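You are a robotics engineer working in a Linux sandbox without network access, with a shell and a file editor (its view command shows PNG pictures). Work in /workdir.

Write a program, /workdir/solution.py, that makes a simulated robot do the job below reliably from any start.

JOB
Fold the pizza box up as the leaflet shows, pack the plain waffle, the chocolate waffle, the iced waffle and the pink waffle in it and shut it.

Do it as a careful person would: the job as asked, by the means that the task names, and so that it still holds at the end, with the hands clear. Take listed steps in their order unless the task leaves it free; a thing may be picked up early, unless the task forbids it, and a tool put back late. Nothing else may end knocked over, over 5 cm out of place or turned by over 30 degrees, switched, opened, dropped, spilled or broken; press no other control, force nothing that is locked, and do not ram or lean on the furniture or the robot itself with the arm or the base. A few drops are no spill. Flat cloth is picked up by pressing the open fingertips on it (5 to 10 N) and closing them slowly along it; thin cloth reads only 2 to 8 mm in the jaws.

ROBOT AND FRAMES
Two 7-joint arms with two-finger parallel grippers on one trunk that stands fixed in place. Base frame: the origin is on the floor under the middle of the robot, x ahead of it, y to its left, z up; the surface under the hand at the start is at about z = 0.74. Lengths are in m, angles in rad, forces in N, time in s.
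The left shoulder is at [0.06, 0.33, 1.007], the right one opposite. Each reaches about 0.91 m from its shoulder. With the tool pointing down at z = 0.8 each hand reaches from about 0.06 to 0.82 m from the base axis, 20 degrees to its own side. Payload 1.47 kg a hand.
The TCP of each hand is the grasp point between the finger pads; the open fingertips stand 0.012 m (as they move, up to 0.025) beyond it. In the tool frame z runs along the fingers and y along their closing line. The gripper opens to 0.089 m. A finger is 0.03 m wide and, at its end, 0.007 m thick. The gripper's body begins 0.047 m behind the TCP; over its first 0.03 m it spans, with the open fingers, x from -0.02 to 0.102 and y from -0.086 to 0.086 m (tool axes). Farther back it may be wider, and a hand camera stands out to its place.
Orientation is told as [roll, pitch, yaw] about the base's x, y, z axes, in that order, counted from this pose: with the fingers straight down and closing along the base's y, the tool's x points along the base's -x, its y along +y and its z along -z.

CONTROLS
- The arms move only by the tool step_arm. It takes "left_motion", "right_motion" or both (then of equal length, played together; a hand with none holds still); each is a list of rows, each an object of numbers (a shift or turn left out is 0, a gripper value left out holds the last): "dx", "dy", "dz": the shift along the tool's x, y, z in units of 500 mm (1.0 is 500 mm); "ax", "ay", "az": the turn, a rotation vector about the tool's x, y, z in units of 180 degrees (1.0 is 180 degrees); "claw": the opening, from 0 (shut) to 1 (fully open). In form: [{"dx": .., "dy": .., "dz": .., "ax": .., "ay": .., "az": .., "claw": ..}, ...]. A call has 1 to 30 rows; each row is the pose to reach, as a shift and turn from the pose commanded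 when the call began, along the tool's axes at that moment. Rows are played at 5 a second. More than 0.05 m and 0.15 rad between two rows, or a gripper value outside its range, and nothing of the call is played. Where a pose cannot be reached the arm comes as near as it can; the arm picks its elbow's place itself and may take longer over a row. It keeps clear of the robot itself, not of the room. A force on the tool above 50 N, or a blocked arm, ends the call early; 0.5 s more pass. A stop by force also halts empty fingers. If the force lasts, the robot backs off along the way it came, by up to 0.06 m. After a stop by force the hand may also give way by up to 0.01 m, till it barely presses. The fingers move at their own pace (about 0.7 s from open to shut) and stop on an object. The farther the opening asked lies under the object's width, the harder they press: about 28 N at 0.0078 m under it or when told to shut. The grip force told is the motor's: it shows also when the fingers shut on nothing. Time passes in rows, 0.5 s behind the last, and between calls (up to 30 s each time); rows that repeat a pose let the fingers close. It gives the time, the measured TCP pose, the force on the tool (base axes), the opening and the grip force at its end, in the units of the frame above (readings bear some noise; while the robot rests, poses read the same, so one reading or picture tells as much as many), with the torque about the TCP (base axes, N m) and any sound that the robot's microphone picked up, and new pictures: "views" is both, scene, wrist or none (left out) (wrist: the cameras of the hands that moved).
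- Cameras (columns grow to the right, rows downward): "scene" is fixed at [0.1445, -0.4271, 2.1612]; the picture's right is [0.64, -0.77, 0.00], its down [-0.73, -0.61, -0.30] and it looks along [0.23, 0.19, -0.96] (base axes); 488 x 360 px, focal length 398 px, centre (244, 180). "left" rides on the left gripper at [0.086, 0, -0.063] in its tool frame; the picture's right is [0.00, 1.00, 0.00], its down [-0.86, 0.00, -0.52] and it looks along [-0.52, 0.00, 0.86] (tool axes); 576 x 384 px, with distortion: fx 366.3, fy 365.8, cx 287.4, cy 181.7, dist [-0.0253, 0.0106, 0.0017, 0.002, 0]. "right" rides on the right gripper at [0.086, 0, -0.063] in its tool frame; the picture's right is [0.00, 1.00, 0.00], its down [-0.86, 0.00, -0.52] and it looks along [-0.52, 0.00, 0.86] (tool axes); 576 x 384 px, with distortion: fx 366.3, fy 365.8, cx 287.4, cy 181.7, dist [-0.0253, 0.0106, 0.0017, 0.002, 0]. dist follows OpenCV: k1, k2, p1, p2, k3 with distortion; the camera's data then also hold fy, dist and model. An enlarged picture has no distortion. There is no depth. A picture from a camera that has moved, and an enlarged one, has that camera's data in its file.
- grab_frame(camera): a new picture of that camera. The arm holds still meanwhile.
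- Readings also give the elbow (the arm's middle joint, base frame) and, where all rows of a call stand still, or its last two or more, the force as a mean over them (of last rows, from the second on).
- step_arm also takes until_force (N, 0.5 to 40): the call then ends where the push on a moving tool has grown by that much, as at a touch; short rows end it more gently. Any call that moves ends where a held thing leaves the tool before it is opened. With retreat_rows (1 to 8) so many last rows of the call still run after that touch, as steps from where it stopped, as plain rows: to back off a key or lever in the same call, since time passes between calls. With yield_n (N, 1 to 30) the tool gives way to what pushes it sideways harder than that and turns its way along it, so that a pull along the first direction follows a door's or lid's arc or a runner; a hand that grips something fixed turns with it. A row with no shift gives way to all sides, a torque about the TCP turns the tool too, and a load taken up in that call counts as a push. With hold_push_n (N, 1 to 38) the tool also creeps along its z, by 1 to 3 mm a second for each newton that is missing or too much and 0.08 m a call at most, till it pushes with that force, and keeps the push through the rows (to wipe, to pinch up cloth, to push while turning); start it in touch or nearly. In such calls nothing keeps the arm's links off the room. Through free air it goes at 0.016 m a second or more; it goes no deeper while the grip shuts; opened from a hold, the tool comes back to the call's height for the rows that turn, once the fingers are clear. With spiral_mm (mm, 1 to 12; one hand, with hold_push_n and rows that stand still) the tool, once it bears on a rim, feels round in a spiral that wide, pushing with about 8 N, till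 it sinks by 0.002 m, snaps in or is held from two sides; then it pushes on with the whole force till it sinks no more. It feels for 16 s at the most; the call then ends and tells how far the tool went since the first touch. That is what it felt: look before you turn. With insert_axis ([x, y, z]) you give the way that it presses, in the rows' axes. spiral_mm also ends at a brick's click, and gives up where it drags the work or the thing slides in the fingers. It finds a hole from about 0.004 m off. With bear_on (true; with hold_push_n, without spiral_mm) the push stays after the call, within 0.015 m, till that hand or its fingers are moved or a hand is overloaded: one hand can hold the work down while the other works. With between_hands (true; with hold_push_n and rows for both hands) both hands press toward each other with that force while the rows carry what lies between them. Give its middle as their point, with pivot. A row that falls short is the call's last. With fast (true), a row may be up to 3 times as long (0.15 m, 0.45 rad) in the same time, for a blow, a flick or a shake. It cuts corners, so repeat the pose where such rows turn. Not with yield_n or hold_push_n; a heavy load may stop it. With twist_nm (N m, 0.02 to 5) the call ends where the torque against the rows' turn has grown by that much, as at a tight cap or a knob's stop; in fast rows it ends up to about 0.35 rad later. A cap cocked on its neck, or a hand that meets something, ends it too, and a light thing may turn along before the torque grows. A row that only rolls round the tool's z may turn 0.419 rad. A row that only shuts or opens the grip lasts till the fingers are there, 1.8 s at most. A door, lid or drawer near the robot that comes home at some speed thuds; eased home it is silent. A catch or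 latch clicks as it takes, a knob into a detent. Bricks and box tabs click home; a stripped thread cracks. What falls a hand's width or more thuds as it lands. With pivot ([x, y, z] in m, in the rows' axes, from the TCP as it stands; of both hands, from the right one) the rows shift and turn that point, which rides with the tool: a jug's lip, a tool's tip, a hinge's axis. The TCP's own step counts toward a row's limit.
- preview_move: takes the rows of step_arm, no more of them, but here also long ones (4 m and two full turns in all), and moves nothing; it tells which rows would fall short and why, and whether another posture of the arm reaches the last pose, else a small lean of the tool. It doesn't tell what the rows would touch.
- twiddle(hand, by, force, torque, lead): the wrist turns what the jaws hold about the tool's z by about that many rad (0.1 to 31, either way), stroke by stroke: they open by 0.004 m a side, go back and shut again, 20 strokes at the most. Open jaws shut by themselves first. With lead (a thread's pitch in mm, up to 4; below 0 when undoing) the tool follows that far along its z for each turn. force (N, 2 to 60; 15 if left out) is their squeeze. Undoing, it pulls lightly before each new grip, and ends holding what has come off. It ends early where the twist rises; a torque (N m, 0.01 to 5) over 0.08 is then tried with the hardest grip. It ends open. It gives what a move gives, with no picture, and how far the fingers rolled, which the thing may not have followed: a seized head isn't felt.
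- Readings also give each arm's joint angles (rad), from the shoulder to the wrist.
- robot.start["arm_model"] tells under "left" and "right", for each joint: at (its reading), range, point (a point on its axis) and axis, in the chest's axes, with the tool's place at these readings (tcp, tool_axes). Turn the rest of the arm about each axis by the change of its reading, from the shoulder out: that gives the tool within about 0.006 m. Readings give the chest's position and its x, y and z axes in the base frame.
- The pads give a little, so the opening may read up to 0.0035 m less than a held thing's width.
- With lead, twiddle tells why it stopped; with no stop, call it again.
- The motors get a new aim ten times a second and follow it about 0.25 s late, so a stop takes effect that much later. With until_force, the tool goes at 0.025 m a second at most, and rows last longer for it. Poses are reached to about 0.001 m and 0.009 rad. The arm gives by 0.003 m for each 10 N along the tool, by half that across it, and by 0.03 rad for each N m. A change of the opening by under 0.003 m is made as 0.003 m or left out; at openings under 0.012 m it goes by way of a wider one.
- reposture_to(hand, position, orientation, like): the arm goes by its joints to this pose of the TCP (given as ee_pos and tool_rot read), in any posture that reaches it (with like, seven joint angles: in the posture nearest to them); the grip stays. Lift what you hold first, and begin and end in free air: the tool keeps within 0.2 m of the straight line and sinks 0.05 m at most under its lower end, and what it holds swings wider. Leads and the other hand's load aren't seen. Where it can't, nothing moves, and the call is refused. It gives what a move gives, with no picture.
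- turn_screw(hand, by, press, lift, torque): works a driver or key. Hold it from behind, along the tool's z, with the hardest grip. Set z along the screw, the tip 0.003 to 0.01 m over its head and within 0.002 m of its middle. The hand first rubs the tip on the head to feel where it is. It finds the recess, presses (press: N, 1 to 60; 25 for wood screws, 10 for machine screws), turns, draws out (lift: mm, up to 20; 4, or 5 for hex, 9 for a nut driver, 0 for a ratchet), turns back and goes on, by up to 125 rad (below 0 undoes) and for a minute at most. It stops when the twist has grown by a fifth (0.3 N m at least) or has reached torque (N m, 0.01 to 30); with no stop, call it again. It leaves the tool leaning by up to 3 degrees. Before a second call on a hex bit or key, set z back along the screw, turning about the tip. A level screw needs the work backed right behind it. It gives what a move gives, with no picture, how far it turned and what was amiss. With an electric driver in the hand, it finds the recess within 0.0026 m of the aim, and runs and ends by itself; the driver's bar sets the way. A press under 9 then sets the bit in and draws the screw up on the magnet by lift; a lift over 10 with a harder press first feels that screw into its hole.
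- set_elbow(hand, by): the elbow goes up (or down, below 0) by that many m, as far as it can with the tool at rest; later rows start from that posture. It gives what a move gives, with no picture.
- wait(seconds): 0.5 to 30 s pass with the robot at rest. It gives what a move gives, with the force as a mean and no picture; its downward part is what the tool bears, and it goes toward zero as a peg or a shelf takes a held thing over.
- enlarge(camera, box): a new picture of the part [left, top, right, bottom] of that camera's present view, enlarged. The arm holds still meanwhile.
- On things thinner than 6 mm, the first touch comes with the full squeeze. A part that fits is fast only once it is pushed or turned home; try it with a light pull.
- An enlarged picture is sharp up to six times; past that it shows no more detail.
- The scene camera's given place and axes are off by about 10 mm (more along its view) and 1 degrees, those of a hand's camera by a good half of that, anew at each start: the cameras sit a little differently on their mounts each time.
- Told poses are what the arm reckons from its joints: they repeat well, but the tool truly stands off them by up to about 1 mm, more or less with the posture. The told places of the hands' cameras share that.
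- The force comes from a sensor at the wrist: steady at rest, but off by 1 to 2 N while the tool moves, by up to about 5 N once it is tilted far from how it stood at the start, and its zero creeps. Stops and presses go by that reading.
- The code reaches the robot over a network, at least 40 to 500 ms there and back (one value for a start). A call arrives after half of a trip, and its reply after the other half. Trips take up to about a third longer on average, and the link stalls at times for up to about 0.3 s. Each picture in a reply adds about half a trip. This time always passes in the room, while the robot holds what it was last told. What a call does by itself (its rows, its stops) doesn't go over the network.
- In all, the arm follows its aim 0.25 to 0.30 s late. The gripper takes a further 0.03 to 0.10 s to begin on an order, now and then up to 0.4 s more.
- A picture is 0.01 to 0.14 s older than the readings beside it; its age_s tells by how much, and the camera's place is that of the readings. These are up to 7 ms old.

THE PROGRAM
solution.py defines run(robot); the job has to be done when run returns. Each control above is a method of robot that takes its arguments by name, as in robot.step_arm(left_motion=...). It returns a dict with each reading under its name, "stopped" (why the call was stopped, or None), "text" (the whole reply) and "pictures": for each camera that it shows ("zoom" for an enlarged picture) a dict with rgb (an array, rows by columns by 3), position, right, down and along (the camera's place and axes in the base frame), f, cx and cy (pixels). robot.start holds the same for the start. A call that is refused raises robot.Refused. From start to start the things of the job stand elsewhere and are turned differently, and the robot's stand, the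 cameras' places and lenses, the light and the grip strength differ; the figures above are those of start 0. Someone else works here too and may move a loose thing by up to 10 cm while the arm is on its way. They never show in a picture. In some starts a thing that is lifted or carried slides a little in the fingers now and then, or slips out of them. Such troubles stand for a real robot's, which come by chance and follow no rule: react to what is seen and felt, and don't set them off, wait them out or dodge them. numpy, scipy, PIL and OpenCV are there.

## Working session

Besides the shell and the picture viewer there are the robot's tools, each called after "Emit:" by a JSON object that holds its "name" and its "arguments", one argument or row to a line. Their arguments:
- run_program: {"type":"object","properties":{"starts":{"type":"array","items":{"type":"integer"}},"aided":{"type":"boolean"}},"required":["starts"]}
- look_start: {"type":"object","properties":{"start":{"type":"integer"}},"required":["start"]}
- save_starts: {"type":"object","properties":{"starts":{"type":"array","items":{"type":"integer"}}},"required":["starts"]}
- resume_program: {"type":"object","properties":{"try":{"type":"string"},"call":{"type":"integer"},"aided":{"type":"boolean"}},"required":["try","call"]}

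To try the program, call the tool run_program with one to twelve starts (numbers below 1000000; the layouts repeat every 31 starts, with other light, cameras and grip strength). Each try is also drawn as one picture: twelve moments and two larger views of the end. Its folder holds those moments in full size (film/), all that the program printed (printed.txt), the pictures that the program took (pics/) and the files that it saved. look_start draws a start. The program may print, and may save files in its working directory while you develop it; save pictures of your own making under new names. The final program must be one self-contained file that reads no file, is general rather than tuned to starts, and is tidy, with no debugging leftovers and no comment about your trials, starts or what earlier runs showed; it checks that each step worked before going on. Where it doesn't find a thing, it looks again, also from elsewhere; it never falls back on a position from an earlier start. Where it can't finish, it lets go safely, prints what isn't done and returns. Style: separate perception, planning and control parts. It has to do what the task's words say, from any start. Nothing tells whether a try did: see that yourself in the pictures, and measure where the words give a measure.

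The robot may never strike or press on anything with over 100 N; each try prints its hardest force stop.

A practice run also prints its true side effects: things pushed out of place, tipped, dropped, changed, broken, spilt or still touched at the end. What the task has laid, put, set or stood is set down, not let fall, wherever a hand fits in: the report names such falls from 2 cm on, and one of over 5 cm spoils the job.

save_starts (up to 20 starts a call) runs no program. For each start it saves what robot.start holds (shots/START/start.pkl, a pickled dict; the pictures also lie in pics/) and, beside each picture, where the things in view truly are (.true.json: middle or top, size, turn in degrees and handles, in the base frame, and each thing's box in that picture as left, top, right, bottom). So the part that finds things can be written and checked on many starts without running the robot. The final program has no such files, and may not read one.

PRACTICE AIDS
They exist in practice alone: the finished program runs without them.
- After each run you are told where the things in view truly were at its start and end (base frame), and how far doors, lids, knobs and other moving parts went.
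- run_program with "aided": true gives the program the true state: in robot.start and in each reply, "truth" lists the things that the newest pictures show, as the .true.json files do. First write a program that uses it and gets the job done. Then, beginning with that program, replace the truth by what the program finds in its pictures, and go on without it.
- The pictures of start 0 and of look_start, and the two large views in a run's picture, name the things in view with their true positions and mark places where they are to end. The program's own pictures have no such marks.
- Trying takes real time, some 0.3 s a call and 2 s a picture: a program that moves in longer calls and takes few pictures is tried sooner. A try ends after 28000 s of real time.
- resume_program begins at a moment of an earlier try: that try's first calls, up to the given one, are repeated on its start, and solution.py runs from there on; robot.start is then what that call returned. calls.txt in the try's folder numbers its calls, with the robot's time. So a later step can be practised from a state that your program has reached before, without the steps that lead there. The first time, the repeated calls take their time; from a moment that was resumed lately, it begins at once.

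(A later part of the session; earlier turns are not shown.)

```bash
cd /workdir; sed -n 331,640p src/d_planning.py
```

```text
        return Way(vec(0, FLAP_CREASE - out, height), leaning(-lean, V, U), vec(0, 12, fingertip(24)), 24)

    return Step("back wall", "right", pin("left", 0, 15, 18, 26), [
        right_stroke([scooping(52, 60), scooping(52, 20)], 30),
        right_stroke([scooping(52, 6), scooping(20, 6), level(2, 1, gap=24)], 8),
        right_stroke([level(2, 1)] * 3 + [level(wall, lid, pull=2) for wall, lid in ((4, 3), (10, 7), (20, 8), (30, 7))]
                     + [level(wall, 5, pull=1) for wall in (45, 60, 75, 92, 92)], 15, feels_card=True),
        right_stroke([on_flap(wall, 0) for wall in (75, 60, 45, 30, 15)] + [on_flap(0, 0, lean=-5), on_flap(0, 0, lean=8)], 25),
        right_stroke([on_flap(0, 0, 44, lean=0), on_flap(0, 0, 49, lean=0), on_flap(0, 0, 49, 70, lean=0)], 15)],
        {"flap": 47, "back wall": 4}, -200, settles=True)


def lid_step():
    """Stands the lid up again by its flap, and leaves it leaning back."""
    return Step("lid", "right", pin("left", 0, 15, 18, 26), [
        right_stroke([on_flap(0, 0, 49, 80), on_flap(0, 0, 49, 40)], 30),
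        right_stroke([on_flap(0, 0, 49)] + [on_flap(0, 0)] * 3, 15),
        right_stroke([on_flap(wall, lid, pull=2) for wall, lid in ((4, 3), (10, 7), (20, 8), (30, 7))]
                     + [on_flap(wall, 5, pull=1) for wall in (45, 60, 75, 92, 92)], 15, feels_card=True),
        right_stroke([on_flap(wall, 0) for wall in (75, 60, 45, 35)], 25),
        right_stroke([on_flap(35, 0, 44), on_flap(35, 0, 49), on_flap(35, 0, 49, 60)], 15)],
        {"back wall": 28}, -200, settles=True)


def shut_step(lid_rest, sideways):
    """The right hand pushes the lid over, against the left as a stop; the left then tucks the flap in."""
    def tilted(lean, camera_side):
        return turn_by(-V * sideways) @ leaning(lean, V, camera_side)

    def pusher(point, lean, force=ZERO):
        return Way(point, leaning(lean, V, U), vec(0, -TIP_HALF_THICKNESS, TIP), force=force)

    def over(lid, radius):
        return pusher(lid_point(91, lid, radius, 1.5), -45, vec(0, *(1.5 * heading(180 - lid))))

    def stop(v, height=42):
        return Way(vec(0, v, height), leaning(42, V, U), vec(0, TIP_HALF_THICKNESS, TIP))

    def tucking(ajar, radius, press=0):
        return Way(lid_point(90, 90 - ajar, radius, -20), tilted(21 - ajar, U), vec(0, -30, fingertip(60)), 60, vec(0, *(press * heading(ajar))))

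    def pressing(ajar, press=0):
        return Way(lid_point(90, 90 - ajar, 160, 1.5), tilted(-8 - ajar, U), vec(0, 34, fingertip(60)), 60, UP * press)

    def backed(ways, step):
        return Stroke({"left": ways, "right": [behind.but(force=-0.8 * way.force * (1, 1, 0)) for way in ways]}, step)

    outside = lid_point(lid_rest, 0, LID_LENGTH, 0) - 30 * V
    behind = pusher(vec(0, -HALF_LENGTH - CARD / 2, 35), -50)
    return Step("shut", "right", None, [
        Stroke({"left": [stop(115, 110), stop(115), stop(109)]}, 20),
        Stroke({"right": [pusher(outside + UP * 70, -20), pusher(outside, -30), pusher(outside - UP * 35, -45)]}, 30),
        Stroke({"right": [pusher(lid_point(lid_rest - 6, 0, 182, 1.5), -45)] + [pusher(lid_point(wall, lid, 180, 1.5), -45) for wall, lid in (
            (lid_rest + 5, 3), (50, 4), (65, 6), (80, 8)) if wall > lid_rest]}, 12),
        Stroke({"right": [over(12, 170), over(25, 140), over(35, 110), over(45, 90), over(52, 75), over(58, 70)]}, 10),
        Stroke({"left": [stop(140), stop(150, 200)]}, 40),
        Stroke({"left": [tucking(45, 235).lifted(30), tucking(45, 235)]}, 40),
        Stroke({"left": [tucking(35, 232), tucking(25, 232)]}, 12),
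        Stroke({"right": [pusher(vec(0, v, z), -50) for v, z in ((-100, 100), (-135, 60), (-125, 35))] + [behind]}, 15),
        backed([tucking(15, 232)], 12),
        backed([tucking(14, 215, 1), tucking(14, 206, 4), tucking(14, 200, 6), tucking(11, 200, 6), tucking(8, 200, 5), tucking(8, 212)], 3),
        backed([pressing(8), pressing(4, 1), pressing(0, 2)], 5),
        backed([pressing(0).lifted(60)], 12),
        Stroke({"right": [behind.shifted(-30 * V), behind.shifted(vec(0, -70, 110))]}, 30)],
        {"lid": 92, "back wall": 89, "flap": 88})


def grasp(floor, lean, flip, endwise=False):
    """The jaws round a waffle, in its own frame; the hand leans away from its camera."""
    camera_side, width = (flip * U, WAFFLE_LENGTH) if endwise else (flip * V, WAFFLE_WIDTH)
    slant = np.sin(np.radians(lean))
    return Way(camera_side * 18 * slant + UP * (floor + 3 + TIP_HALF_WIDTH * slant), leaning(lean, -camera_side, camera_side),
               vec(0, 0, fingertip(width - 4)), width)


def slots(turn):
    """Four places for waffles in the box; the two that are far from the left shoulder come first."""
    return [Frame(0, -2, turn).place(Frame(u, v, 0)) for v in (-44, 44) for u in (36.5, -36.5)]


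def packing_step(turn, lean):
    ways = [slot.carry(grasp(CARD, min(lean, 10) if i > 1 else lean, -1)).shifted(-UP * TABLE_Z) for i, slot in enumerate(slots(turn))]
    return Step("packing", "left", None, [Stroke({"left": ways}, 30)], {})


# Each stage lists the forms in which it can be done, the best first. Either side may be the first to go up.
FOLDING = [*([side_step(which, lean) for lean in (36, 30)] for which in SIGN),
           *([ear_step(which, "front", lean) for lean in (0, 12)] for which in SIGN),
           [front_step()],
           *([ear_step(which, "back", 0)] for which in SIGN),
           [lid_edge_step(lean) for lean in (26, 35, 45, 52)],
           [back_wall_step(lean) for lean in (48, 40)],
           *([wing_step(which, lean) for lean in (36, 45, 52)] for which in SIGN),
           [lid_step()]]
ORDERS = [FOLDING, [FOLDING[1], FOLDING[0], *FOLDING[2:]]]
PACKING = [packing_step(turn, lean) for lean in (0, 10, 20) for turn in (0, 90)]
SHUTTING = [shut_step(28, sideways) for sideways in (0, 10)]
TUCKING_FROM = 5
LID_STATES = [{"back wall": wall, "lid": lid, "flap": flap} for wall, lid, flap in (
    (89, 91, 88), (28, 0, 47), (88, 84, 75), (88, 84, 30), (86, 74, 47), (84, 60, 47), (80, 42, 47), (70, 20, 47), (50, 5, 47), (15, 0, 47))]


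# Holds for sliding the box. One hand pressed on the flat blank shifts it, and it takes two to turn it;
# once a side stands, the right hand's jaws take that.
SHIFTING_HOLDS = [{"right": Way(vec(0, -10, CARD), leaning(lean, -U, U), vec(-np.sign(lean) * TIP_HALF_WIDTH, 0, fingertip(FULL_GAP)),
                                FULL_GAP, UP * 20)} for lean in (0, 18, -18)]
TURNING_HOLDS = [{"left": pin("left", 0, 60, 14, 26), "right": pin("right", u, v, 14, lean)}
                 for u, v, lean in ((0, -230, 10), (60, -230, 0), (60, -130, 0))]
SIDE_HOLDS = {which + " side": [{"right": Way(vec(s * (HALF_WIDTH + 1), -25, 28), leaning(lean, -V, side * V), TIP_MIDDLE)}
                                for lean in (0, 20) for side in (1, -1)] for which, s in SIGN.items()}


class Stands:
    """Many frames at once, in which the box could stand."""

    def __init__(self, frames):
        self.frames = frames
        self.origins = np.array([frame.origin for frame in frames])[:, None]
        self.axes = np.array([frame.axes.T for frame in frames])

    def outer(self, points):
        return np.asarray(points) @ self.axes + self.origins

    def spare_reach(self, hand, ways):
        return spare_reach(hand, self.outer([way.tcp for way in ways]), np.array([way.axes[:, 2] for way in ways]) @ self.axes).min(axis=1)


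def rim_points(folds):
    return np.concatenate([np.linspace(start, end, 8) for polygon in faces(folds)[::2] for start, end in zip(polygon, np.roll(polygon, 1, axis=0))])


def lowest_points(points):
    """The lowest point in each small column, leaving out those over the middle of the box."""
    points = points[(np.abs(points[:, 0]) > 90) | (points[:, 1] > 95) | (points[:, 1] < -340)]
    points = points[np.argsort(points[:, 2])]
    return points[np.unique(np.round(points[:, :2] / 15), axis=0, return_index=True)[1]]


class Arranger:
    """Chooses the form of each step and where the box should stand for it, with as few drags as will do."""
    DRAG_COST = 2.0

    def __init__(self, room, stages):
        self.room, self.stages = room, stages
        self.folds = list(itertools.accumulate((forms[0].result for forms in stages), lambda a, b: {**a, **b}, initial={}))
        near = TABLE_GRID.points()[room.within_table > 0][:, 0].min()
        self.stands = Stands([Frame(*values) for values in itertools.product(
            np.arange(near + 85, near + 330, 16), np.arange(-420, 180, 20), np.arange(-35, 36, 7))])
        self.prospects = self._prospects(self.stands, 0)

    def margins(self, step, folds, stands):
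        """By how much the step keeps within reach, clear of the room and on the table, at each stand."""
        ways = {hand: [way for stroke in step.strokes for way in stroke.ways.get(hand, ())] for hand in HANDS}
        ways[OTHER[step.worker]] += [step.grip] if step.grip else []
        every = ways["left"] + ways["right"]
        swept = lowest_points(np.concatenate([rim_points(folds)] + [hand_points(way, 200) for way in every]))
        borne = [ZERO, -95 * V, step.grip.point if step.grip else ZERO]
        edges = [ZERO] + [way.point for way in every if way.point[2] < 1 and way.force[:2].any()]
        return np.min([stands.spare_reach(hand, ways[hand]) - 10 for hand in HANDS if ways[hand]] + [
            self.room.clearance(stands.outer(swept)).min(axis=1),
            (TABLE_GRID.lookup(self.room.within_table, stands.outer(borne)) - (75, 35, 25)).min(axis=1),
            np.abs(TABLE_GRID.lookup(self.room.within_table, stands.outer(edges)) - 6).min(axis=1) * 4 - 42], axis=0)

    def _costs(self, stage, stands):
        margins = np.array([self.margins(step, self.folds[stage], stands) for step in self.stages[stage]])
        costs = np.clip(15 - margins, 0, None) / 10 + 2 * np.clip(2 - margins, 0, None) + 0.3 * np.arange(len(margins))[:, None]
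        step = self.stages[stage][0]
        if step.grip:
            reach = np.linalg.norm((stands.outer([step.grip.point])[:, 0] - SHOULDER[OTHER[step.worker]])[:, :2], axis=1)
            costs += np.clip(reach - step.grip_reach, 0, None) / 10
        return costs

    def _prospects(self, stands, first, known=None):
        """For each stage, the least cost of it and all later ones if the box stands so when it begins."""
        prospects = {len(self.stages): np.zeros(len(stands.frames))}
        for stage in reversed(range(first, len(self.stages))):
            elsewhere = (known or prospects)[stage + 1].min() + self.DRAG_COST
            prospects[stage] = self._costs(stage, stands).min(axis=0) + np.minimum(prospects[stage + 1], elsewhere)
        return prospects

    def staying(self, stage, frame):
        """The cost of all that is left, if the box isn't slid before this stage."""
        return self._prospects(Stands([frame]), stage, self.prospects)[stage][0]

    def outlook(self, frame):
        """The cost of the whole job for a flat blank that lies so."""
        return min(self.staying(0, frame), self.prospects[0].min() + 2 * self.DRAG_COST)

    def form(self, stage, frame):
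        return self.stages[stage][int(np.argmin(self._costs(stage, Stands([frame]))))]

    def hold_for(self, holds, frames):
        """The first of the holds that the hands can keep through these frames, if any."""
        path = Stands(frames)
        for hold in holds:
            if all(path.spare_reach(hand, [way]).min() > 8 and all(abs(lean_and_roll(hand, frames[i].carry(way))[1]) < 125 for i in (0, -1))
                   and self.room.clearance(path.outer(hand_points(way.but(gap=max(way.gap, 36)), 200))).min() > -8 for hand, way in hold.items()):
                return hold
        return None

    def drag(self, stage, frame, folds, leave):
        """A hold and the frames through which to slide the box to a better stand, or None if it stands well enough.

        With `leave`, the box is to go some way off in any case.
        """
        staying = self.staying(stage, frame) + 12 * leave
        apart = np.array([frame.apart(goal) for goal in self.stands.frames])
        side_holds = [hold for side, holds in SIDE_HOLDS.items() if folds.get(side) for hold in holds]
        shifts = (apart[:, 1] <= 3.6) & (not side_holds)
        costs = self.prospects[stage] + apart @ (0.003, 0.01) + self.DRAG_COST * (1 if side_holds else 2 - 0.3 * shifts)
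        costs[apart @ (1, 2) < (60 if leave else 12)] = np.inf
        if not side_holds and not self.hold_for(TURNING_HOLDS, [frame]):
            costs[~shifts] = np.inf
        outline = lowest_points(rim_points(folds))
        for i in np.argsort(costs)[:600]:
            if costs[i] >= staying:
                break
            goal = replace(self.stands.frames[i], turn=frame.turn) if shifts[i] else self.stands.frames[i]
            frames = [frame.toward(goal, share) for share in np.linspace(0, 1, 9)]
            clearances = self.room.clearance(Stands(frames).outer(outline)).min(axis=1)
            if clearances.min() >= min(clearances[0], clearances[-1], 0) - 3:
                hold = self.hold_for(side_holds or (SHIFTING_HOLDS if shifts[i] else TURNING_HOLDS), frames)
                if hold:
                    return hold, frames
        return None


@dataclass(frozen=True)
class Carry:
    """How to take a waffle (see grasp), and where to set it down."""
    lean: float
    flip: int
    endwise: bool
    goal: Waffle


class Packer:
    """Chooses how the left hand takes each waffle and where it puts it."""
    APPROACH, RELEASE = 14.0, 6.0

    def __init__(self, room, box, waffles):
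        self.room, self.box, self.waffles = room, box, waffles

    def headroom(self, points, name):
        """How far the points keep from the box's walls, its lid and the other waffles."""
        blocks = [(self.box.place(Frame(u, v, 0)), half) for u, v, half in (
            (101.5, 0, (2, 107, 50)), (-101.5, 0, (2, 107, 50)), (0, 103, (102, 5, 51)), (0, -104, (102, 2, 50)), (0, -250, (102, 110, 150)))]
        blocks += [(waffle.frame, (WAFFLE_WIDTH / 2, WAFFLE_LENGTH / 2, waffle.floor + WAFFLE_HEIGHT))
                   for other, waffle in self.waffles.items() if other != name]
        return min((np.abs(frame.inner(points)) - half).max(axis=1).min() for frame, half in blocks)

    def strain(self, name, waffle, lean, flip, endwise, spread):
        """The cost of that grasp at that place, with the jaws `spread` wider; infinite where it can't be done."""
        way = waffle.frame.carry(grasp(waffle.floor, lean, flip, endwise))
        reach = min(spare_reach("left", way.tcp + UP * height, way.axes[:, 2]) for height in (0, 80))
        roll = abs(lean_and_roll("left", way)[1])
        if reach < 4 or roll > 125:
            return np.inf
        points = hand_points(way.but(gap=min(way.gap + spread, FULL_GAP)), 13)
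        points = points[points[:, 2] < TABLE_Z + 260]
        room = min(self.headroom(points, name), (TABLE_GRID.lookup(self.room.from_stand, points) + 0.45 * (points[:, 2] - TABLE_Z)).min() - 10)
        return lean / 30 + max(0, roll - 90) / 30 + max(0, 15 - reach) / 10 + max(0, 2 - room) ** 2 if room > -2.5 else np.inf

    def takes(self, name, leans, endwise):
        """The ways in which that waffle can be taken: (cost, lean, flip)."""
        options = [(self.strain(name, self.waffles[name], lean, flip, endwise, self.APPROACH), lean, flip) for lean in leans for flip in (1, -1)]
        return sorted(option for option in options if option[0] < np.inf)

    def free_slots(self, names, turn):
        """As many slots as there are names, the farthest from all other waffles."""
        others = [waffle.frame for name, waffle in self.waffles.items() if name not in names]
        frames = [self.box.place(slot) for slot in slots(turn)]
        return sorted(frames, key=lambda frame: -min([frame.apart(other)[0] for other in others], default=0))[:len(names)]

    def plan(self, names, turn):
        """The cost of packing these waffles and the carry for the first, with the free slots shared out best among them."""
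        goals, leans = [Waffle(frame, CARD) for frame in self.free_slots(names, turn)], (0, 10, 20, 30)
        puts = [{lean: self.strain(names[0], goal, lean, -1, False, self.RELEASE) for lean in leans} for goal in goals]
        table = []
        for name in names:
            takes = self.takes(name, leans, False)
            table.append([min([(cost + put[lean], Carry(lean, flip, False, goal)) for cost, lean, flip in takes]
                              + [(min(20 + min(put.values()), 100), None)], key=lambda option: option[0]) for goal, put in zip(goals, puts)])
        order = min(itertools.permutations(range(len(goals))), key=lambda order: sum(row[i][0] for row, i in zip(table, order)))
        return min(sum(row[i][0] for row, i in zip(table, order)), 1000), table[0][order[0]][1]

    def relay(self, name):
        """A carry to a free spot on the table, from where the waffle can be taken in any way."""
        takes = sorted((cost + 2 * endwise, lean, flip, endwise) for endwise in (False, True)
                       for cost, lean, flip in self.takes(name, (0, 10, 20, 30, 38, 45), endwise))
        if not takes:
            raise Trouble(f"the hand can't get at the {name} waffle")
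        _, lean, flip, endwise = takes[0]
        room, start = self.room, self.waffles[name].frame.origin
        spots = TABLE_GRID.points()[::6, ::6][np.minimum.reduce([room.within_table, room.from_board, room.from_stand])[::6, ::6] > 65]
        for spot in sorted(spots, key=lambda spot: np.linalg.norm(spot - start)):
            outward = spot - SHOULDER["left"]
            if not 300 < np.linalg.norm(outward[:2]) < 660 or self.headroom(spot[None], name) < 90 or np.abs(self.box.inner(spot)).max() < 110:
                continue
            goal = Waffle(Frame(*spot[:2], angle_of(outward) + (180 if endwise else 90)), 0.0)
            if (self.strain(name, goal, lean, -1, endwise, self.APPROACH) < np.inf
                    and min(self.strain(name, goal, 0, flip, False, self.APPROACH) for flip in (1, -1)) < 1):
                return Carry(lean, flip, endwise, goal)
        raise Trouble(f"there is no free spot for the {name} waffle")
```

```bash
cd /workdir; cat src/e_control.py
```

```text
# ========================================================================= control

class Chain:
    """One arm's kinematics (m, rad), for working out how far it gives under a load."""
    JOINT_GIVE = vec(1.0, 0.86, 1.09, 1.29, 1.7, 1.2, 1.2) * 1e-3
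    GREATEST_GIVE = 32.5

    def __init__(self, start, hand):
        model = start["arm_model"][hand]
        chest, origin = np.array(start["chest axes"]).T, np.array(start["chest position"])
        self.zero = np.array(model["at"])
        self.lowest, self.highest = np.array(model["range"]).T
        self.points = np.array(model["point"]) @ chest.T + origin
        self.joint_axes = np.array([unit(axis) for axis in model["axis"]]) @ chest.T
        self.tcp = chest @ model["tcp"] + origin
        self.axes = Rotation.from_matrix(chest @ np.array(model["tool_axes"]).T).as_matrix()

    def forward(self, joints):
        """The tool's place and axes, and the Jacobian."""
        turns = Rotation.from_rotvec(self.joint_axes * (joints - self.zero)[:, None]).as_matrix()
        turn, shift = np.eye(3), ZERO
        points, axes = np.empty((7, 3)), np.empty((7, 3))
        for i in range(7):
            points[i], axes[i] = turn @ self.points[i] + shift, turn @ self.joint_axes[i]
            turn = turn @ turns[i]
            shift = points[i] - turn @ self.points[i]
        tcp = turn @ self.tcp + shift
        return tcp, turn @ self.axes, np.vstack([np.cross(axes, tcp - points).T, axes.T])

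    def inverse(self, way, joints, rounds):
        """Joint angles near `joints` that reach the way, and the error that is left."""
        weights = vec(1, 1, 1, 0.3, 0.3, 0.3)
        for _ in range(rounds):
            tcp, axes, jacobian = self.forward(joints)
            error = weights * np.r_[way.tcp / 1000 - tcp, np.radians(turn_of(way.axes @ axes.T))]
            jacobian = jacobian * weights[:, None]
            change = jacobian.T @ np.linalg.solve(jacobian @ jacobian.T + 1e-4 * np.eye(6), error)
            size = np.abs(change).max()
            joints = np.clip(joints + change * min(1, 0.3 / (size + 1e-9)), self.lowest + 0.02, self.highest - 0.02)
            if size < 1e-4:
                break
        return joints, np.linalg.norm(error)

    def easy_posture(self, way):
        """A posture for the way with the elbow up and the wrist far from its stops."""
        seeds = [vec(first, 0.2, third, 1.4, 0, 1.2, last) for last in (-2, 0, 2) for first, third in ((0.5, 0), (0, 0.6))]
        found = [self.inverse(way, seed, 60) for seed in seeds]
        return min(found, key=lambda f: 1000 * f[1] + 0.3 * (abs(f[0][2]) + abs(f[0][4])) + 3 * max(0, abs(f[0][6]) - 2.5))[0]

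    def aim(self, way, joints):
        """What to command so that the tool, bearing the way's force, ends up on the way.

        An aim that lies too far off would count as a blocked arm, so a stretched arm presses a little less.
        """
        if not way.force.any():
            return way.tcp, way.axes
        jacobian = self.forward(self.inverse(way, joints, 6)[0])[2]
        torque = np.cross(way.axes @ way.tip / 1000, way.force)
        give = jacobian @ (self.JOINT_GIVE * (jacobian.T @ np.r_[way.force, torque]))
        along = way.axes[:, 2]
        shift = 1000 * give[:3] + 0.2 * way.force + 0.1 * along * (along @ way.force)
        share = min(1.0, self.GREATEST_GIVE / np.linalg.norm(shift))
        return way.tcp - share * shift, turn_by(-share * np.degrees(give[3:] + 0.029 * torque)) @ way.axes


class Arms:
    """Drives both hands along ways given in the robot's frame."""
    ROWS_A_CALL = 30
    TURN_A_ROW = 7.8
    TOOL_GIVE, PAD_GIVE = 0.2, 3.2
    HIGH = 270.0
    WINDING_JOINTS, WOUND_UP, NEAR_STOPS = [0, 2, 4], (1.7, 1.1, 1.7), (1.9, 2.6, 2.2)

    def __init__(self, robot):
        self.robot = robot
        self.reading = robot.start
        self.clicks = 0
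        self.chain = {hand: Chain(robot.start, hand) for hand in HANDS}
        self.way = {hand: self.measured(hand) for hand in HANDS}
        self.sent = {hand: (way.tcp, way.axes) for hand, way in self.way.items()}

    def measured(self, hand):
        axes = Rotation.from_euler("xyz", self.reading[hand + "_tool_rot"]).as_matrix() @ FINGERS_DOWN
        gap = float(np.clip(self.reading[hand + "_opening"] * 1000, 0, FULL_GAP))
        return Way(np.array(self.reading[hand + "_ee_pos"]) * 1000, axes, gap=gap)

    def force(self, hand):
        return np.array(self.reading.get(hand + "_mean force", self.reading[hand + "_ft_force"]))

    def overshoot(self, hand, way):
        """How far the edge that the finger bears on lies beyond where the way has it; nothing if it isn't felt."""
        direction = unit(way.force * (1, 1, 0))
        felt = self.force(hand) @ direction
        if felt < 0.4 * way.force @ direction:
            return ZERO
        beyond = (self.measured(hand).about(way.tip).point - way.point) @ direction + self.TOOL_GIVE * felt - self.PAD_GIVE
        return direction * np.clip(beyond, -5, 5)

    def squeeze(self, hand):
        return self.reading[hand + "_grasp_force"]

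    def joints(self, hand):
        return np.array(self.reading[hand + "_joint angles"])

    def picture(self, camera):
        return self._listen(self.robot.grab_frame(camera=camera))["pictures"][camera]

    def jump(self, hand, way):
        """Goes by the joints, through free air, into an easy posture."""
        orientation = Rotation.from_matrix(way.axes @ FINGERS_DOWN).as_euler("xyz")
        self.reading = self._listen(self.robot.reposture_to(hand=hand, position=(way.tcp / 1000).tolist(), orientation=orientation.tolist(),
                                                            like=self.chain[hand].easy_posture(way).tolist()))
        if self.reading["stopped"]:
            self._resume_from_here(hand)
            raise Trouble(f"the {hand} arm was stopped on its way")
        self.way[hand] = way.but(gap=self.way[hand].gap)
        self.sent[hand] = way.tcp, way.axes

    def move(self, ways, step=45.0, push=6.0, rest=0, until_force=None):
        """Leads each hand through its list of ways, in rows of at most `step` mm and `push` N.

        With `until_force` it ends at a touch, and tells whether there was one.
        """
        rows = {hand: [] for hand in ways}
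        for i in range(max(map(len, ways.values()))):
            legs = {hand: (self.way[hand], route[min(i, len(route) - 1)]) for hand, route in ways.items()}
            count = max(self._row_count(here, goal, step, push) for here, goal in legs.values())
            for hand, (here, goal) in legs.items():
                for k in range(count):
                    way = here.toward(goal, (k + 1) / count)
                    rows[hand].append((*self.chain[hand].aim(way, self.joints(hand)), way.gap))
                self.way[hand] = goal
        rows = {hand: poses + poses[-1:] * rest for hand, poses in rows.items()}
        while any(rows.values()):
            rows = self._play(rows, until_force)
            if rows is None:
                return True
        return False

    def travel(self, goals, height):
        """Takes hands through free air, at least `height` over the table."""
        try:
            self.move({hand: route(hand, self.way[hand], goal, height) for hand, goal in goals.items()})
        except Shortfall:
            self.move({hand: route(hand, self.way[hand], goal, 0) for hand, goal in goals.items()})
        for hand in goals:
            here, (tcp, axes) = self.measured(hand), self.sent[hand]
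            if np.linalg.norm(here.tcp - tcp) > 2 or np.linalg.norm(turn_of(here.axes.T @ axes)) > 1:
                self._resume_from_here(hand)

    def unwind(self, hand):
        """Brings an arm with wound-up joints into an easy posture, high over the table; a low hand goes there only if it must."""
        way = self.way[hand]
        if np.any(np.abs(self.joints(hand)[self.WINDING_JOINTS]) > (self.WOUND_UP if way.tcp[2] > TABLE_Z + self.HIGH else self.NEAR_STOPS)):
            high = within_reach(hand, raised(way, self.HIGH))
            with suppress(Shortfall, self.robot.Refused):
                self.move({hand: [high]})
                self.jump(hand, high)
            self.move({hand: [way]})

    def press(self, hand, grip):
        """Comes down from hovering, feeling for anything in the way, and presses.

        The result is the grip, corrected for where the card was met and for how far the arm really gives.
        """
        if self.move({hand: [grip.lifted(7)]}, 10, until_force=4):
            raise Trouble("something is in the way of the hand")
        idle, wanted = self.force(hand), grip.force[2]
        self.move({hand: [grip.lifted(2), grip.but(force=0.55 * grip.force)]}, 4, rest=2)
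        if not wanted:
            return grip
        grip = grip.shifted(UP * np.clip(self.measured(hand).tcp[2] - grip.tcp[2], -3, 3))
        for share in (0.55, 1.0):
            felt = (self.force(hand) - idle)[2]
            if felt < 0.2 * wanted:
                raise Trouble("there is nothing under the hand")
            grip = grip.but(force=UP * np.clip(grip.force[2] * share * wanted / felt, 0.45 * wanted, 1.15 * wanted))
            self.move({hand: [grip]}, 4, rest=2)
        return grip

    def _listen(self, reply):
        self.clicks += sum(line.count("click") for line in reply["text"].splitlines() if line.startswith("heard"))
        return reply

    def _row_count(self, here, goal, step, push):
        return int(np.ceil(max(np.linalg.norm(goal.tcp - here.tcp) / step, np.linalg.norm(goal.point - here.about(goal.tip).point) / step,
                               np.linalg.norm(turn_of(here.axes.T @ goal.axes)) / self.TURN_A_ROW,
                               np.linalg.norm(goal.force - here.force) / push, 0.5) - 1e-6))

    def _play(self, rows, until_force):
        """Plays one call's worth of rows; gives those that are left, or None after a wanted touch."""
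        now = {hand: poses[:self.ROWS_A_CALL] for hand, poses in rows.items()}
        arguments = {hand + "_motion": [self._row(hand, *pose) for pose in poses] for hand, poses in now.items()}
        if until_force:
            arguments["until_force"] = until_force
        try:
            self.reading = self._listen(self.robot.step_arm(**arguments))
        except self.robot.Refused as refusal:
            for hand in rows:
                self.way[hand] = Way(*self.sent[hand], gap=self.way[hand].gap)
            raise Shortfall(f"a move was refused: {refusal}") from refusal
        text, stopped = self.reading["text"], self.reading["stopped"]
        shortfalls = np.array(re.findall(r"short by ([\d.]+) m and ([\d.]+) rad", text), float).reshape(-1, 2)
        if not stopped and np.all(shortfalls < (0.004, 0.03)):
            self.sent.update({hand: poses[-1][:2] for hand, poses in now.items()})
            return {hand: poses[self.ROWS_A_CALL:] for hand, poses in rows.items()}
        if stopped and "left the tool" in text:
            return self._rest_of(rows)
        for hand in rows:
            self._resume_from_here(hand)
        if not stopped:
            raise Shortfall("a pose is out of reach")
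        if not until_force:
            raise Trouble(f"a move was {stopped}")
        return None

    def _row(self, hand, tcp, axes, gap):
        start, start_axes = self.sent[hand]
        values = np.r_[start_axes.T @ (tcp - start) / 500, turn_of(start_axes.T @ axes) / 180, np.clip(gap / FULL_GAP, 0, 1)]
        return dict(zip(("dx", "dy", "dz", "ax", "ay", "az", "claw"), values.tolist()))

    def _rest_of(self, rows):
        """The rows that a call had not yet played when something slid off a finger."""
        reached = 1
        for hand, poses in rows.items():
            here = self.measured(hand)
            self.sent[hand] = here.tcp, here.axes
            misses = [np.linalg.norm(tcp - here.tcp) + 3 * np.linalg.norm(turn_of(axes.T @ here.axes))
                      for tcp, axes, _ in poses[:self.ROWS_A_CALL]]
            reached = max(reached, int(np.argmin(misses)))
        return {hand: poses[reached:] for hand, poses in rows.items()}

    def _resume_from_here(self, hand):
        here = self.measured(hand)
        self.way[hand] = here.but(gap=self.way[hand].gap)
        self.sent[hand] = here.tcp, here.axes
```

```bash
cd /workdir; cat src/f_job.py
```

```text
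# ============================================================================= job

class Job:
    """Folds, packs and shuts the box, looking before and after every step."""
    ATTEMPTS = 6
    BRACE = 0.65
    HOVER = 70.0
    CARRY = 70.0
    ASKEW = 25.0
    SHUT, AJAR = 6.0, 35.0

    def __init__(self, robot):
        self.arms = Arms(robot)
        self.cameras = {camera: Calibration() for camera in (*HANDS, "scene")}
        self.start_views = [View(camera, picture, self.cameras[camera]) for camera, picture in robot.start["pictures"].items()]
        self.folds, self.waffles, self.packed = {}, {}, set()
        self.misses, self.regrips = Counter(), Counter()
        self.box = self.room = self.arranger = None
        self.stages_done, self.holding = 0, False

    # ---- looking

    def view(self, camera):
        return View(camera, self.arms.picture(camera), self.cameras[camera])

    def travel(self, **goals):
        self.arms.travel(goals, max(polygon[:, 2].max() for polygon in faces(self.folds)) + 60)
        for hand in goals:
            self.arms.unwind(hand)

    def scan(self, shift):
        """Views of the whole table, taken from `shift` farther to the left."""
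        def looking(eye_y, target):
            return viewing(vec(480, eye_y + shift, TABLE_Z + 520), vec(*target, TABLE_Z), U)

        views = [self.view("scene")]
        for left, right in (((420, 150), (420, -420)), ((720, 150), (720, -330)), ((600, 330), (560, -680))):
            with suppress(Shortfall):
                self.travel(left=looking(200, left), right=looking(-380, right))
            views += [self.view(hand) for hand in HANDS]
        views.append(self.view("scene"))
        self.travel(**{hand: resting(hand) for hand in HANDS})
        return views

    def circle(self, middle):
        """Views of that point from each hand, at several heights and turns of the wrist."""
        views = []
        for hand in HANDS:
            bearing = angle_of(middle - SHOULDER[hand])
            for roll, height in ((-70, 400), (0, 280), (70, 400)):
                with suppress(Shortfall):
                    self.travel(**{hand: watching(hand, middle, vec(*heading(bearing + roll), 0), height)})
                views.append(self.view(hand))
            self.travel(**{hand: resting(hand)})
        return views + [self.view("scene")]

    def survey(self):
        """Finds the blank, calibrates the cameras on it, maps the table and chooses the order of the two sides."""
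        for hand in ("right", "left"):
            self.arms.jump(hand, resting(hand))
        for shift, least_agreement in ((0, 0.6), (-60, 0.5), (60, 0.4)):
            for calibration in self.cameras.values():
                calibration.mount = np.zeros(6)
            wide = self.scan(shift)
            close = self.circle(search_box(wide, {}, 0).outer(-30 * V))
            views = ([] if shift else self.start_views) + wide + close
            sighting = fit_box(views, search_box(close, {}, 0), {}, (), tuple(self.cameras), (16, 10, 5, 3, 2))
            if sighting.agreement > least_agreement:
                break
        else:
            raise Trouble("the blank wasn't found")
        self.box, self.room = sighting.frame, Room(views, sighting)
        arrangers = [Arranger(self.room, [*order, PACKING, SHUTTING]) for order in ORDERS]
        self.arranger = min(arrangers, key=lambda arranger: arranger.outlook(self.box))

    def locate(self, views):
        """Fits the box anew, and searches the table for it if it isn't where it was."""
        sighting = fit_box(views, self.box, self.folds, tuple(self.folds))
        if sighting.agreement < 0.35:
            found = search_box(views + [self.view("scene")], self.folds, self.box.turn)
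            elsewhere = fit_box(views, found, self.folds, tuple(self.folds))
            sighting = elsewhere if elsewhere.agreement > max(sighting.agreement, 0.15) + 0.03 else sighting
        if sighting.agreement < 0.08:
            raise Trouble("the box isn't to be seen")
        moved = self.box.apart(sighting.frame)[0]
        self.set_box(sighting.frame)
        return moved

    def set_box(self, frame):
        """Notes the box's new place; what lies in it has gone along."""
        self.waffles.update({name: Waffle(frame.place(waffle.frame.within(self.box)), CARD)
                             for name, waffle in self.waffles.items() if waffle.floor == CARD})
        self.box = frame

    def overlooking(self, hand, v):
        """The hand's camera over the box, on its own side of `v`."""
        return watching(hand, self.box.outer(vec(-10, v + SIDE[hand] * 60, 0)), self.box.axes @ U, aside=self.box.axes @ V * SIDE[hand] * 80)

    def overlook(self, hand, v):
        """A view from over the box, or from as near to there as the arm gets."""
        with suppress(Shortfall):
            self.travel(**{hand: self.overlooking(hand, v)})
        return self.view(hand)

    # ---- placing and folding the box

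    def release(self, *hands):
        self.arms.move({hand: [self.arms.way[hand].lifted(1), self.arms.way[hand].lifted(7)] for hand in hands}, 5)
        self.arms.move({hand: [self.arms.way[hand].lifted(self.HOVER)] for hand in hands}, 30)

    def slide(self, hold, frames):
        """Slides the box through the frames, with the hands that the hold names."""
        def opened(way):
            return way if way.force.any() else way.but(gap=36.0)

        def dragging(ways):
            friction = -0.3 * ways[0].force[2] * unit(ways[-1].point - ways[0].point + UP * 5) * (1, 1, 0)
            return [way.but(force=way.force + friction) for way in ways[1:]] + ways[-1:]

        paths = {hand: [frame.carry(way) for frame in frames] for hand, way in hold.items()}
        self.travel(**{hand: opened(paths[hand][0]).lifted(self.HOVER) if hand in paths else resting(hand) for hand in HANDS})
        for hand, ways in paths.items():
            self.arms.press(hand, opened(ways[0]))
        self.arms.move({hand: ways[:1] for hand, ways in paths.items()}, rest=2)
        self.arms.move({hand: dragging(ways) for hand, ways in paths.items()}, 12)
        self.set_box(frames[-1])
        self.arms.move({hand: [opened(ways[-1])] for hand, ways in paths.items()}, rest=1)
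        self.release(*paths)
        if "left" in paths:
            self.travel(left=resting("left"))
        self.locate([self.overlook("right", 0)])

    def arrange(self, stage, leave=False):
        """Brings the box to where the coming steps have room; with `leave`, to another such place."""
        for attempt in range(self.ATTEMPTS):
            drag = self.arranger.drag(stage, self.box, self.folds, leave and not attempt)
            if not drag:
                return
            self.slide(*drag)

    def pin_down(self, step):
        """Brings the worker's camera over the box and has the other hand press the box on the table."""
        worker, holder = step.worker, OTHER[step.worker]
        hover = self.box.carry(step.grip).lifted(self.HOVER)
        try:
            self.travel(**{worker: self.overlooking(worker, step.grip.point[1]), holder: hover})
            view = self.view(worker)
        except Shortfall:
            self.travel(**{worker: resting(worker), holder: hover})
            view = self.overlook(worker, step.grip.point[1])
        if self.locate([view]) > 12:
            raise Trouble("the box has been moved")
        grip = self.arms.press(holder, self.box.carry(step.grip))
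        self.locate([self.view(worker)])
        return grip

    def play(self, step, grip=None):
        """Plays a step's strokes; a hand that holds the box braces against the other's push."""
        started, correction = set(), ZERO
        for stroke in step.strokes:
            ways = {hand: [self.box.carry(way).shifted(correction) for way in own] for hand, own in stroke.ways.items()}
            for hand in set(ways) - started:
                self.travel(**{hand: ways[hand][0]})
                started.add(hand)
            pushes = [way.force * (1, 1, 0) for own in ways.values() for way in own]
            if grip:
                ways[OTHER[step.worker]] = [grip.but(force=stroke.pinning * grip.force - self.BRACE * push) for push in pushes]
            self.arms.move(ways, stroke.step, push=3, rest=int(np.any(pushes)))
            if stroke.feels_edge:
                correction = self.arms.overshoot(step.worker, ways[step.worker][-1])
            if stroke.bears_edge and np.linalg.norm(self.arms.force(step.worker)[:2]) < 4:
                raise Trouble("the finger has slipped off the edge")
            if stroke.feels_card and self.arms.measured(step.worker).gap < CARD / 3:
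                raise Trouble("the flap isn't in the jaws")

    def took(self, step):
        """Tells whether the creases now stand as the step should leave them."""
        name, wanted = next(iter(step.result.items()))
        done = {**self.folds, **step.result}
        self.folds, before = done, self.folds
        if step.seen_from is None:
            return True
        views = [self.overlook(step.worker, step.seen_from)]
        snagged = self.locate(views) > 8 and step.snags
        guesses = [{**done, name: angle} for angle in sorted(range(-45 if "ear" in name else 0, 136, 5), key=lambda angle: abs(angle - wanted))]
        angle = likeliest(views, [Sighting(self.box, folds) for folds in guesses]).folds[name]
        if snagged or self.arms.clicks < step.clicks or angle < (0.75 if step.snags else 0.6) * wanted:
            self.folds = before
            return False
        return True

    def fold(self, stage):
        plain_form, self.arms.clicks = self.arranger.stages[stage][0], 0
        for attempt in range(self.ATTEMPTS):
            try:
                if attempt and plain_form.settles and self.took(plain_form):
                    return
                self.arrange(stage, leave=attempt in (2, 4))
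                step = self.arranger.form(stage, self.box)
                grip = self.pin_down(step)
                self.folds = {**dict.fromkeys(step.result, 0), **self.folds}
                self.play(step, grip)
                self.release(OTHER[step.worker])
                if self.took(step):
                    return
            except Trouble as trouble:
                self.recover(trouble)
        raise Trouble(f"the {plain_form.name} won't fold")

    def let_go(self):
        """Takes the load off both hands, sets down what they hold, opens them and lifts them clear."""
        with suppress(Trouble):
            if self.holding:
                way = self.arms.way["left"]
                self.arms.move({"left": [way.lifted(TABLE_Z + 3 - way.point[2])]}, 4, until_force=2.5)
        self.holding = False
        for hand in HANDS:
            way = self.arms.way[hand]
            opened = way.lifted(0 if way.gap else 12).but(gap=min(max(way.gap + 10, 30), FULL_GAP))
            if way.point[2] < TABLE_Z + 250:
                with suppress(Trouble):
                    self.arms.move({hand: [way.lifted(0), opened.but(gap=way.gap), opened, opened, opened, opened.lifted(self.HOVER)]}, 15)
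            elif CARD / 3 < self.arms.measured(hand).gap - way.gap:
                with suppress(Trouble):
                    self.arms.move({hand: [way.lifted(0).but(gap=FULL_GAP)]}, rest=5)
        for hand in HANDS:
            try:
                self.travel(**{hand: resting(hand)})
            except Trouble:
                with suppress(Trouble, self.arms.robot.Refused):
                    self.arms.jump(hand, resting(hand))

    def recover(self, trouble):
        print(f"trying again: {trouble}")
        self.let_go()
        self.locate([self.overlook("right", -30)])

    # ---- packing and shutting

    def find(self, names):
        """Looks for the waffles where the first was last seen, then over the board, the box and the table around."""
        board, box = self.room.board.origin, self.box.origin
        missing = list(names)
        last = [self.waffles[name].frame.origin for name in names[:1] if name in self.waffles]
        for point in last + [board, box, (board + box) / 2, board - U * 200, board + V * 150, board + U * 120, box + V * 200]:
            top = unit((point - SHOULDER["left"]) * (1, 1, 0))
            with suppress(Shortfall):
                self.travel(left=watching("left", point - top * 30, top, 330, gap=FULL_GAP))
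            view = self.view("left")
            seen = {name: find_waffle(view, name, point, 220, self.box) for name in missing}
            self.waffles.update({name: waffle for name, waffle in seen.items() if waffle})
            missing = [name for name in missing if not seen[name]]
            if not missing:
                return
        for name in missing:
            if name == names[0] or name not in self.waffles:
                raise Trouble(f"the {name} waffle isn't to be seen")

    def hover(self, waffle, lean, flip, endwise):
        self.travel(left=waffle.frame.carry(grasp(waffle.floor, lean, flip, endwise)).lifted(self.HOVER).but(gap=FULL_GAP))

    def lies_as_thought(self, name, lean, flip, endwise):
        """Hovers over the waffle, notes exactly where it lies and tells whether it was thought to lie there."""
        waffle = self.waffles[name]
        self.hover(waffle, lean, flip, endwise)
        seen = find_waffle(self.view("left"), name, waffle.frame.origin, 30, self.box, waffle.floor)
        turn = seen and wrap(seen.frame.turn - waffle.frame.turn, 180)
        as_thought = seen and seen.frame.apart(waffle.frame)[0] < 11 and abs(turn) < 12
        if not seen or not as_thought and waffle.floor != CARD:
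            self.misses[name] += 1
            raise Trouble(f"the {name} waffle isn't where it was")
        self.misses[name] = 0
        self.waffles[name] = replace(seen, frame=replace(seen.frame, turn=waffle.frame.turn + turn))
        return as_thought

    def take(self, name, carry):
        """Grips the waffle softly and lifts it; gives the way in which it was gripped. One that lies askew is taken by feel."""
        waffle = self.waffles[name]
        askew = waffle.floor == self.ASKEW
        floor, spread, above = (BOARD_HEIGHT, 2 * Packer.APPROACH, 60) if askew else (waffle.floor, Packer.APPROACH, 24)
        grip = waffle.frame.carry(grasp(floor, carry.lean, carry.flip, carry.endwise))
        opened = grip.but(gap=min(grip.gap + spread, FULL_GAP))
        self.arms.move({"left": [opened.lifted(above)]}, 20)
        if self.arms.move({"left": [opened]}, 2, until_force=3):
            rise = self.arms.way["left"].tcp[2] - grip.tcp[2]
            if rise > BOARD_HEIGHT and not askew:
                raise Trouble(f"a finger met something beside the {name} waffle")
            grip = grip.but(tip=grip.tip - grip.axes.T @ UP * (rise + 1.5))
        for squeeze in (-2, 1.5, 5, 8.2) if askew else (5, 8.2):
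            held = grip.but(gap=grip.gap - squeeze)
            self.arms.move({"left": [held]}, rest=2)
            if self.arms.squeeze("left") > 1.5:
                break
        if not askew and self.regrips[name] < 2 and abs(drift(waffle, self.view("left"))) > 7:
            self.regrips[name] += 1
            raise Trouble(f"the {name} waffle isn't held by its middle")
        self.holding = True
        self.arms.move({"left": [held.lifted(10), held.lifted(self.CARRY - floor)]}, 12)
        self.check_held(name)
        return held

    def check_held(self, name):
        if self.arms.squeeze("left") < 0.5:
            self.holding = False
            raise Trouble(f"the {name} waffle isn't in the fingers")

    def bring(self, name, carry, held):
        """Carries the waffle over its goal, which follows the box; gives that goal and the way that sets it down there."""
        goal = carry.goal
        slot = goal.frame.within(self.box)
        for _ in range(self.ATTEMPTS):
            way = goal.frame.carry(grasp(goal.floor, carry.lean, -1, carry.endwise)).but(tip=held.tip, gap=held.gap)
            self.arms.travel({"left": way.lifted(self.CARRY - goal.floor)}, 0)
            self.check_held(name)
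            if self.locate([self.view("right")]) < 6 or goal.floor != CARD:
                return goal, way
            goal = Waffle(self.box.place(slot), CARD)
        raise Trouble("the box doesn't stand still")

    def set_down(self, name, way, width):
        """Lowers the waffle till it is borne and lets it go; tells whether it came down all the way."""
        touched = self.arms.move({"left": [way.lifted(-1)]}, 3, until_force=2.5)
        self.check_held(name)
        if touched and self.arms.way["left"].tcp[2] > way.tcp[2] + WAFFLE_HEIGHT - 2:
            self.arms.move({"left": [way.lifted(self.CARRY)]}, 10)
            return False
        opened = self.arms.way["left"].but(gap=min(width + Packer.RELEASE, FULL_GAP))
        self.arms.move({"left": [opened]}, rest=2)
        self.holding = False
        self.arms.move({"left": [opened.lifted(25), opened.lifted(self.HOVER)]}, 10)
        return True

    def carry_over(self, name, carry):
        """Takes the waffle to the carry's goal, or back to where it was if something is in the way there."""
        width = WAFFLE_LENGTH if carry.endwise else WAFFLE_WIDTH
        held = self.take(name, carry)
        goal, way = self.bring(name, carry, held)
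        if not self.set_down(name, way, width):
            self.arms.travel({"left": held.lifted(self.CARRY)}, 0)
            self.set_down(name, held, width)
            raise Trouble(f"the {name} waffle met something on its way down")
        self.waffles[name] = goal

    def lay_flat(self, name):
        """Brings a waffle that rests on a wall or on another one to a free spot on the table."""
        self.misses[name] = 0
        self.find([name])
        self.waffles[name] = self.waffles[name].propped(self.ASKEW)
        carry = Packer(self.room, self.box, self.waffles).relay(name)
        self.hover(self.waffles[name], carry.lean, carry.flip, carry.endwise)
        self.carry_over(name, carry)
        self.find([name])

    def pack_next(self, waiting, turn):
        """Packs the first of the waiting waffles, or brings it to where it can be taken better."""
        name = waiting[0]
        if self.misses[name] > 1:
            self.lay_flat(name)
        self.arrange(len(FOLDING))
        self.locate([self.overlook("right", -110)])
        packer = Packer(self.room, self.box, self.waffles)
        carry = packer.plan(waiting, turn)[1] or packer.relay(name)
        if self.lies_as_thought(name, carry.lean, carry.flip, carry.endwise):
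            self.carry_over(name, carry)
            if self.lies_as_thought(name, carry.lean, -1, carry.endwise) and carry.goal.floor == CARD:
                self.packed.add(name)

    def pack(self):
        self.arrange(len(FOLDING))
        self.locate([self.overlook("right", -110)])
        self.find(WAFFLES)
        turn = min((0, 90), key=lambda turn: Packer(self.room, self.box, self.waffles).plan(WAFFLES, turn)[0])
        unsure = False
        for _ in range(self.ATTEMPTS * len(WAFFLES)):
            waiting = [name for name in WAFFLES if name not in self.packed]
            if not waiting:
                return
            try:
                if unsure:
                    self.find(waiting)
                unsure = False
                self.pack_next(waiting, turn)
            except Trouble as trouble:
                self.recover(trouble)
                unsure = True
        raise Trouble("not all the waffles are packed")

    def lid_opening(self):
        """How far the lid stands open, as seen from both hands."""
        with suppress(Shortfall):
            self.travel(left=self.overlooking("left", 0), right=self.overlooking("right", -110))
        views = [self.view(hand) for hand in HANDS]
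        sightings = [fit_box(views, self.box, {**self.folds, **state}, tuple(state)) for state in LID_STATES]
        seen = likeliest(views, sightings)
        self.set_box(seen.frame)
        self.folds = seen.folds
        return 180 - seen.folds["back wall"] - seen.folds["lid"]

    def shut(self):
        stage = len(FOLDING) + 1
        self.arrange(stage)
        for _ in range(self.ATTEMPTS):
            try:
                opening = self.lid_opening()
                if opening < self.SHUT and self.folds["flap"] > 50:
                    return
                step = self.arranger.form(stage, self.box)
                if opening < self.AJAR:
                    step = replace(step, strokes=step.strokes[TUCKING_FROM:])
                self.travel(left=self.box.carry(step.strokes[0].ways["left"][0]))
                if self.locate([self.view("right")]) > 12:
                    raise Trouble("the box has been moved")
                self.play(step)
            except Trouble as trouble:
                print(f"trying again: {trouble}")
                self.let_go()
        raise Trouble("the lid won't shut")

    def undone(self):
        """What is left of the job, in words."""
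        stages = (self.arranger.stages if self.arranger else FOLDING)[self.stages_done:len(FOLDING)]
        return ([f"the {forms[0].name} isn't folded" for forms in stages]
                + [f"the {name} waffle isn't packed" for name in WAFFLES if name not in self.packed]
                + ["the box isn't shut"])


def run(robot):
    job = Job(robot)
    try:
        job.survey()
        for stage in range(len(FOLDING)):
            job.fold(stage)
            job.stages_done += 1
        job.pack()
        job.shut()
        print("done: the box is folded, packed and shut")
    except (Trouble, robot.Refused) as trouble:
        print(f"giving up, since {trouble}. Not done: {'; '.join(job.undone())}.")
    finally:
        job.let_go()
```

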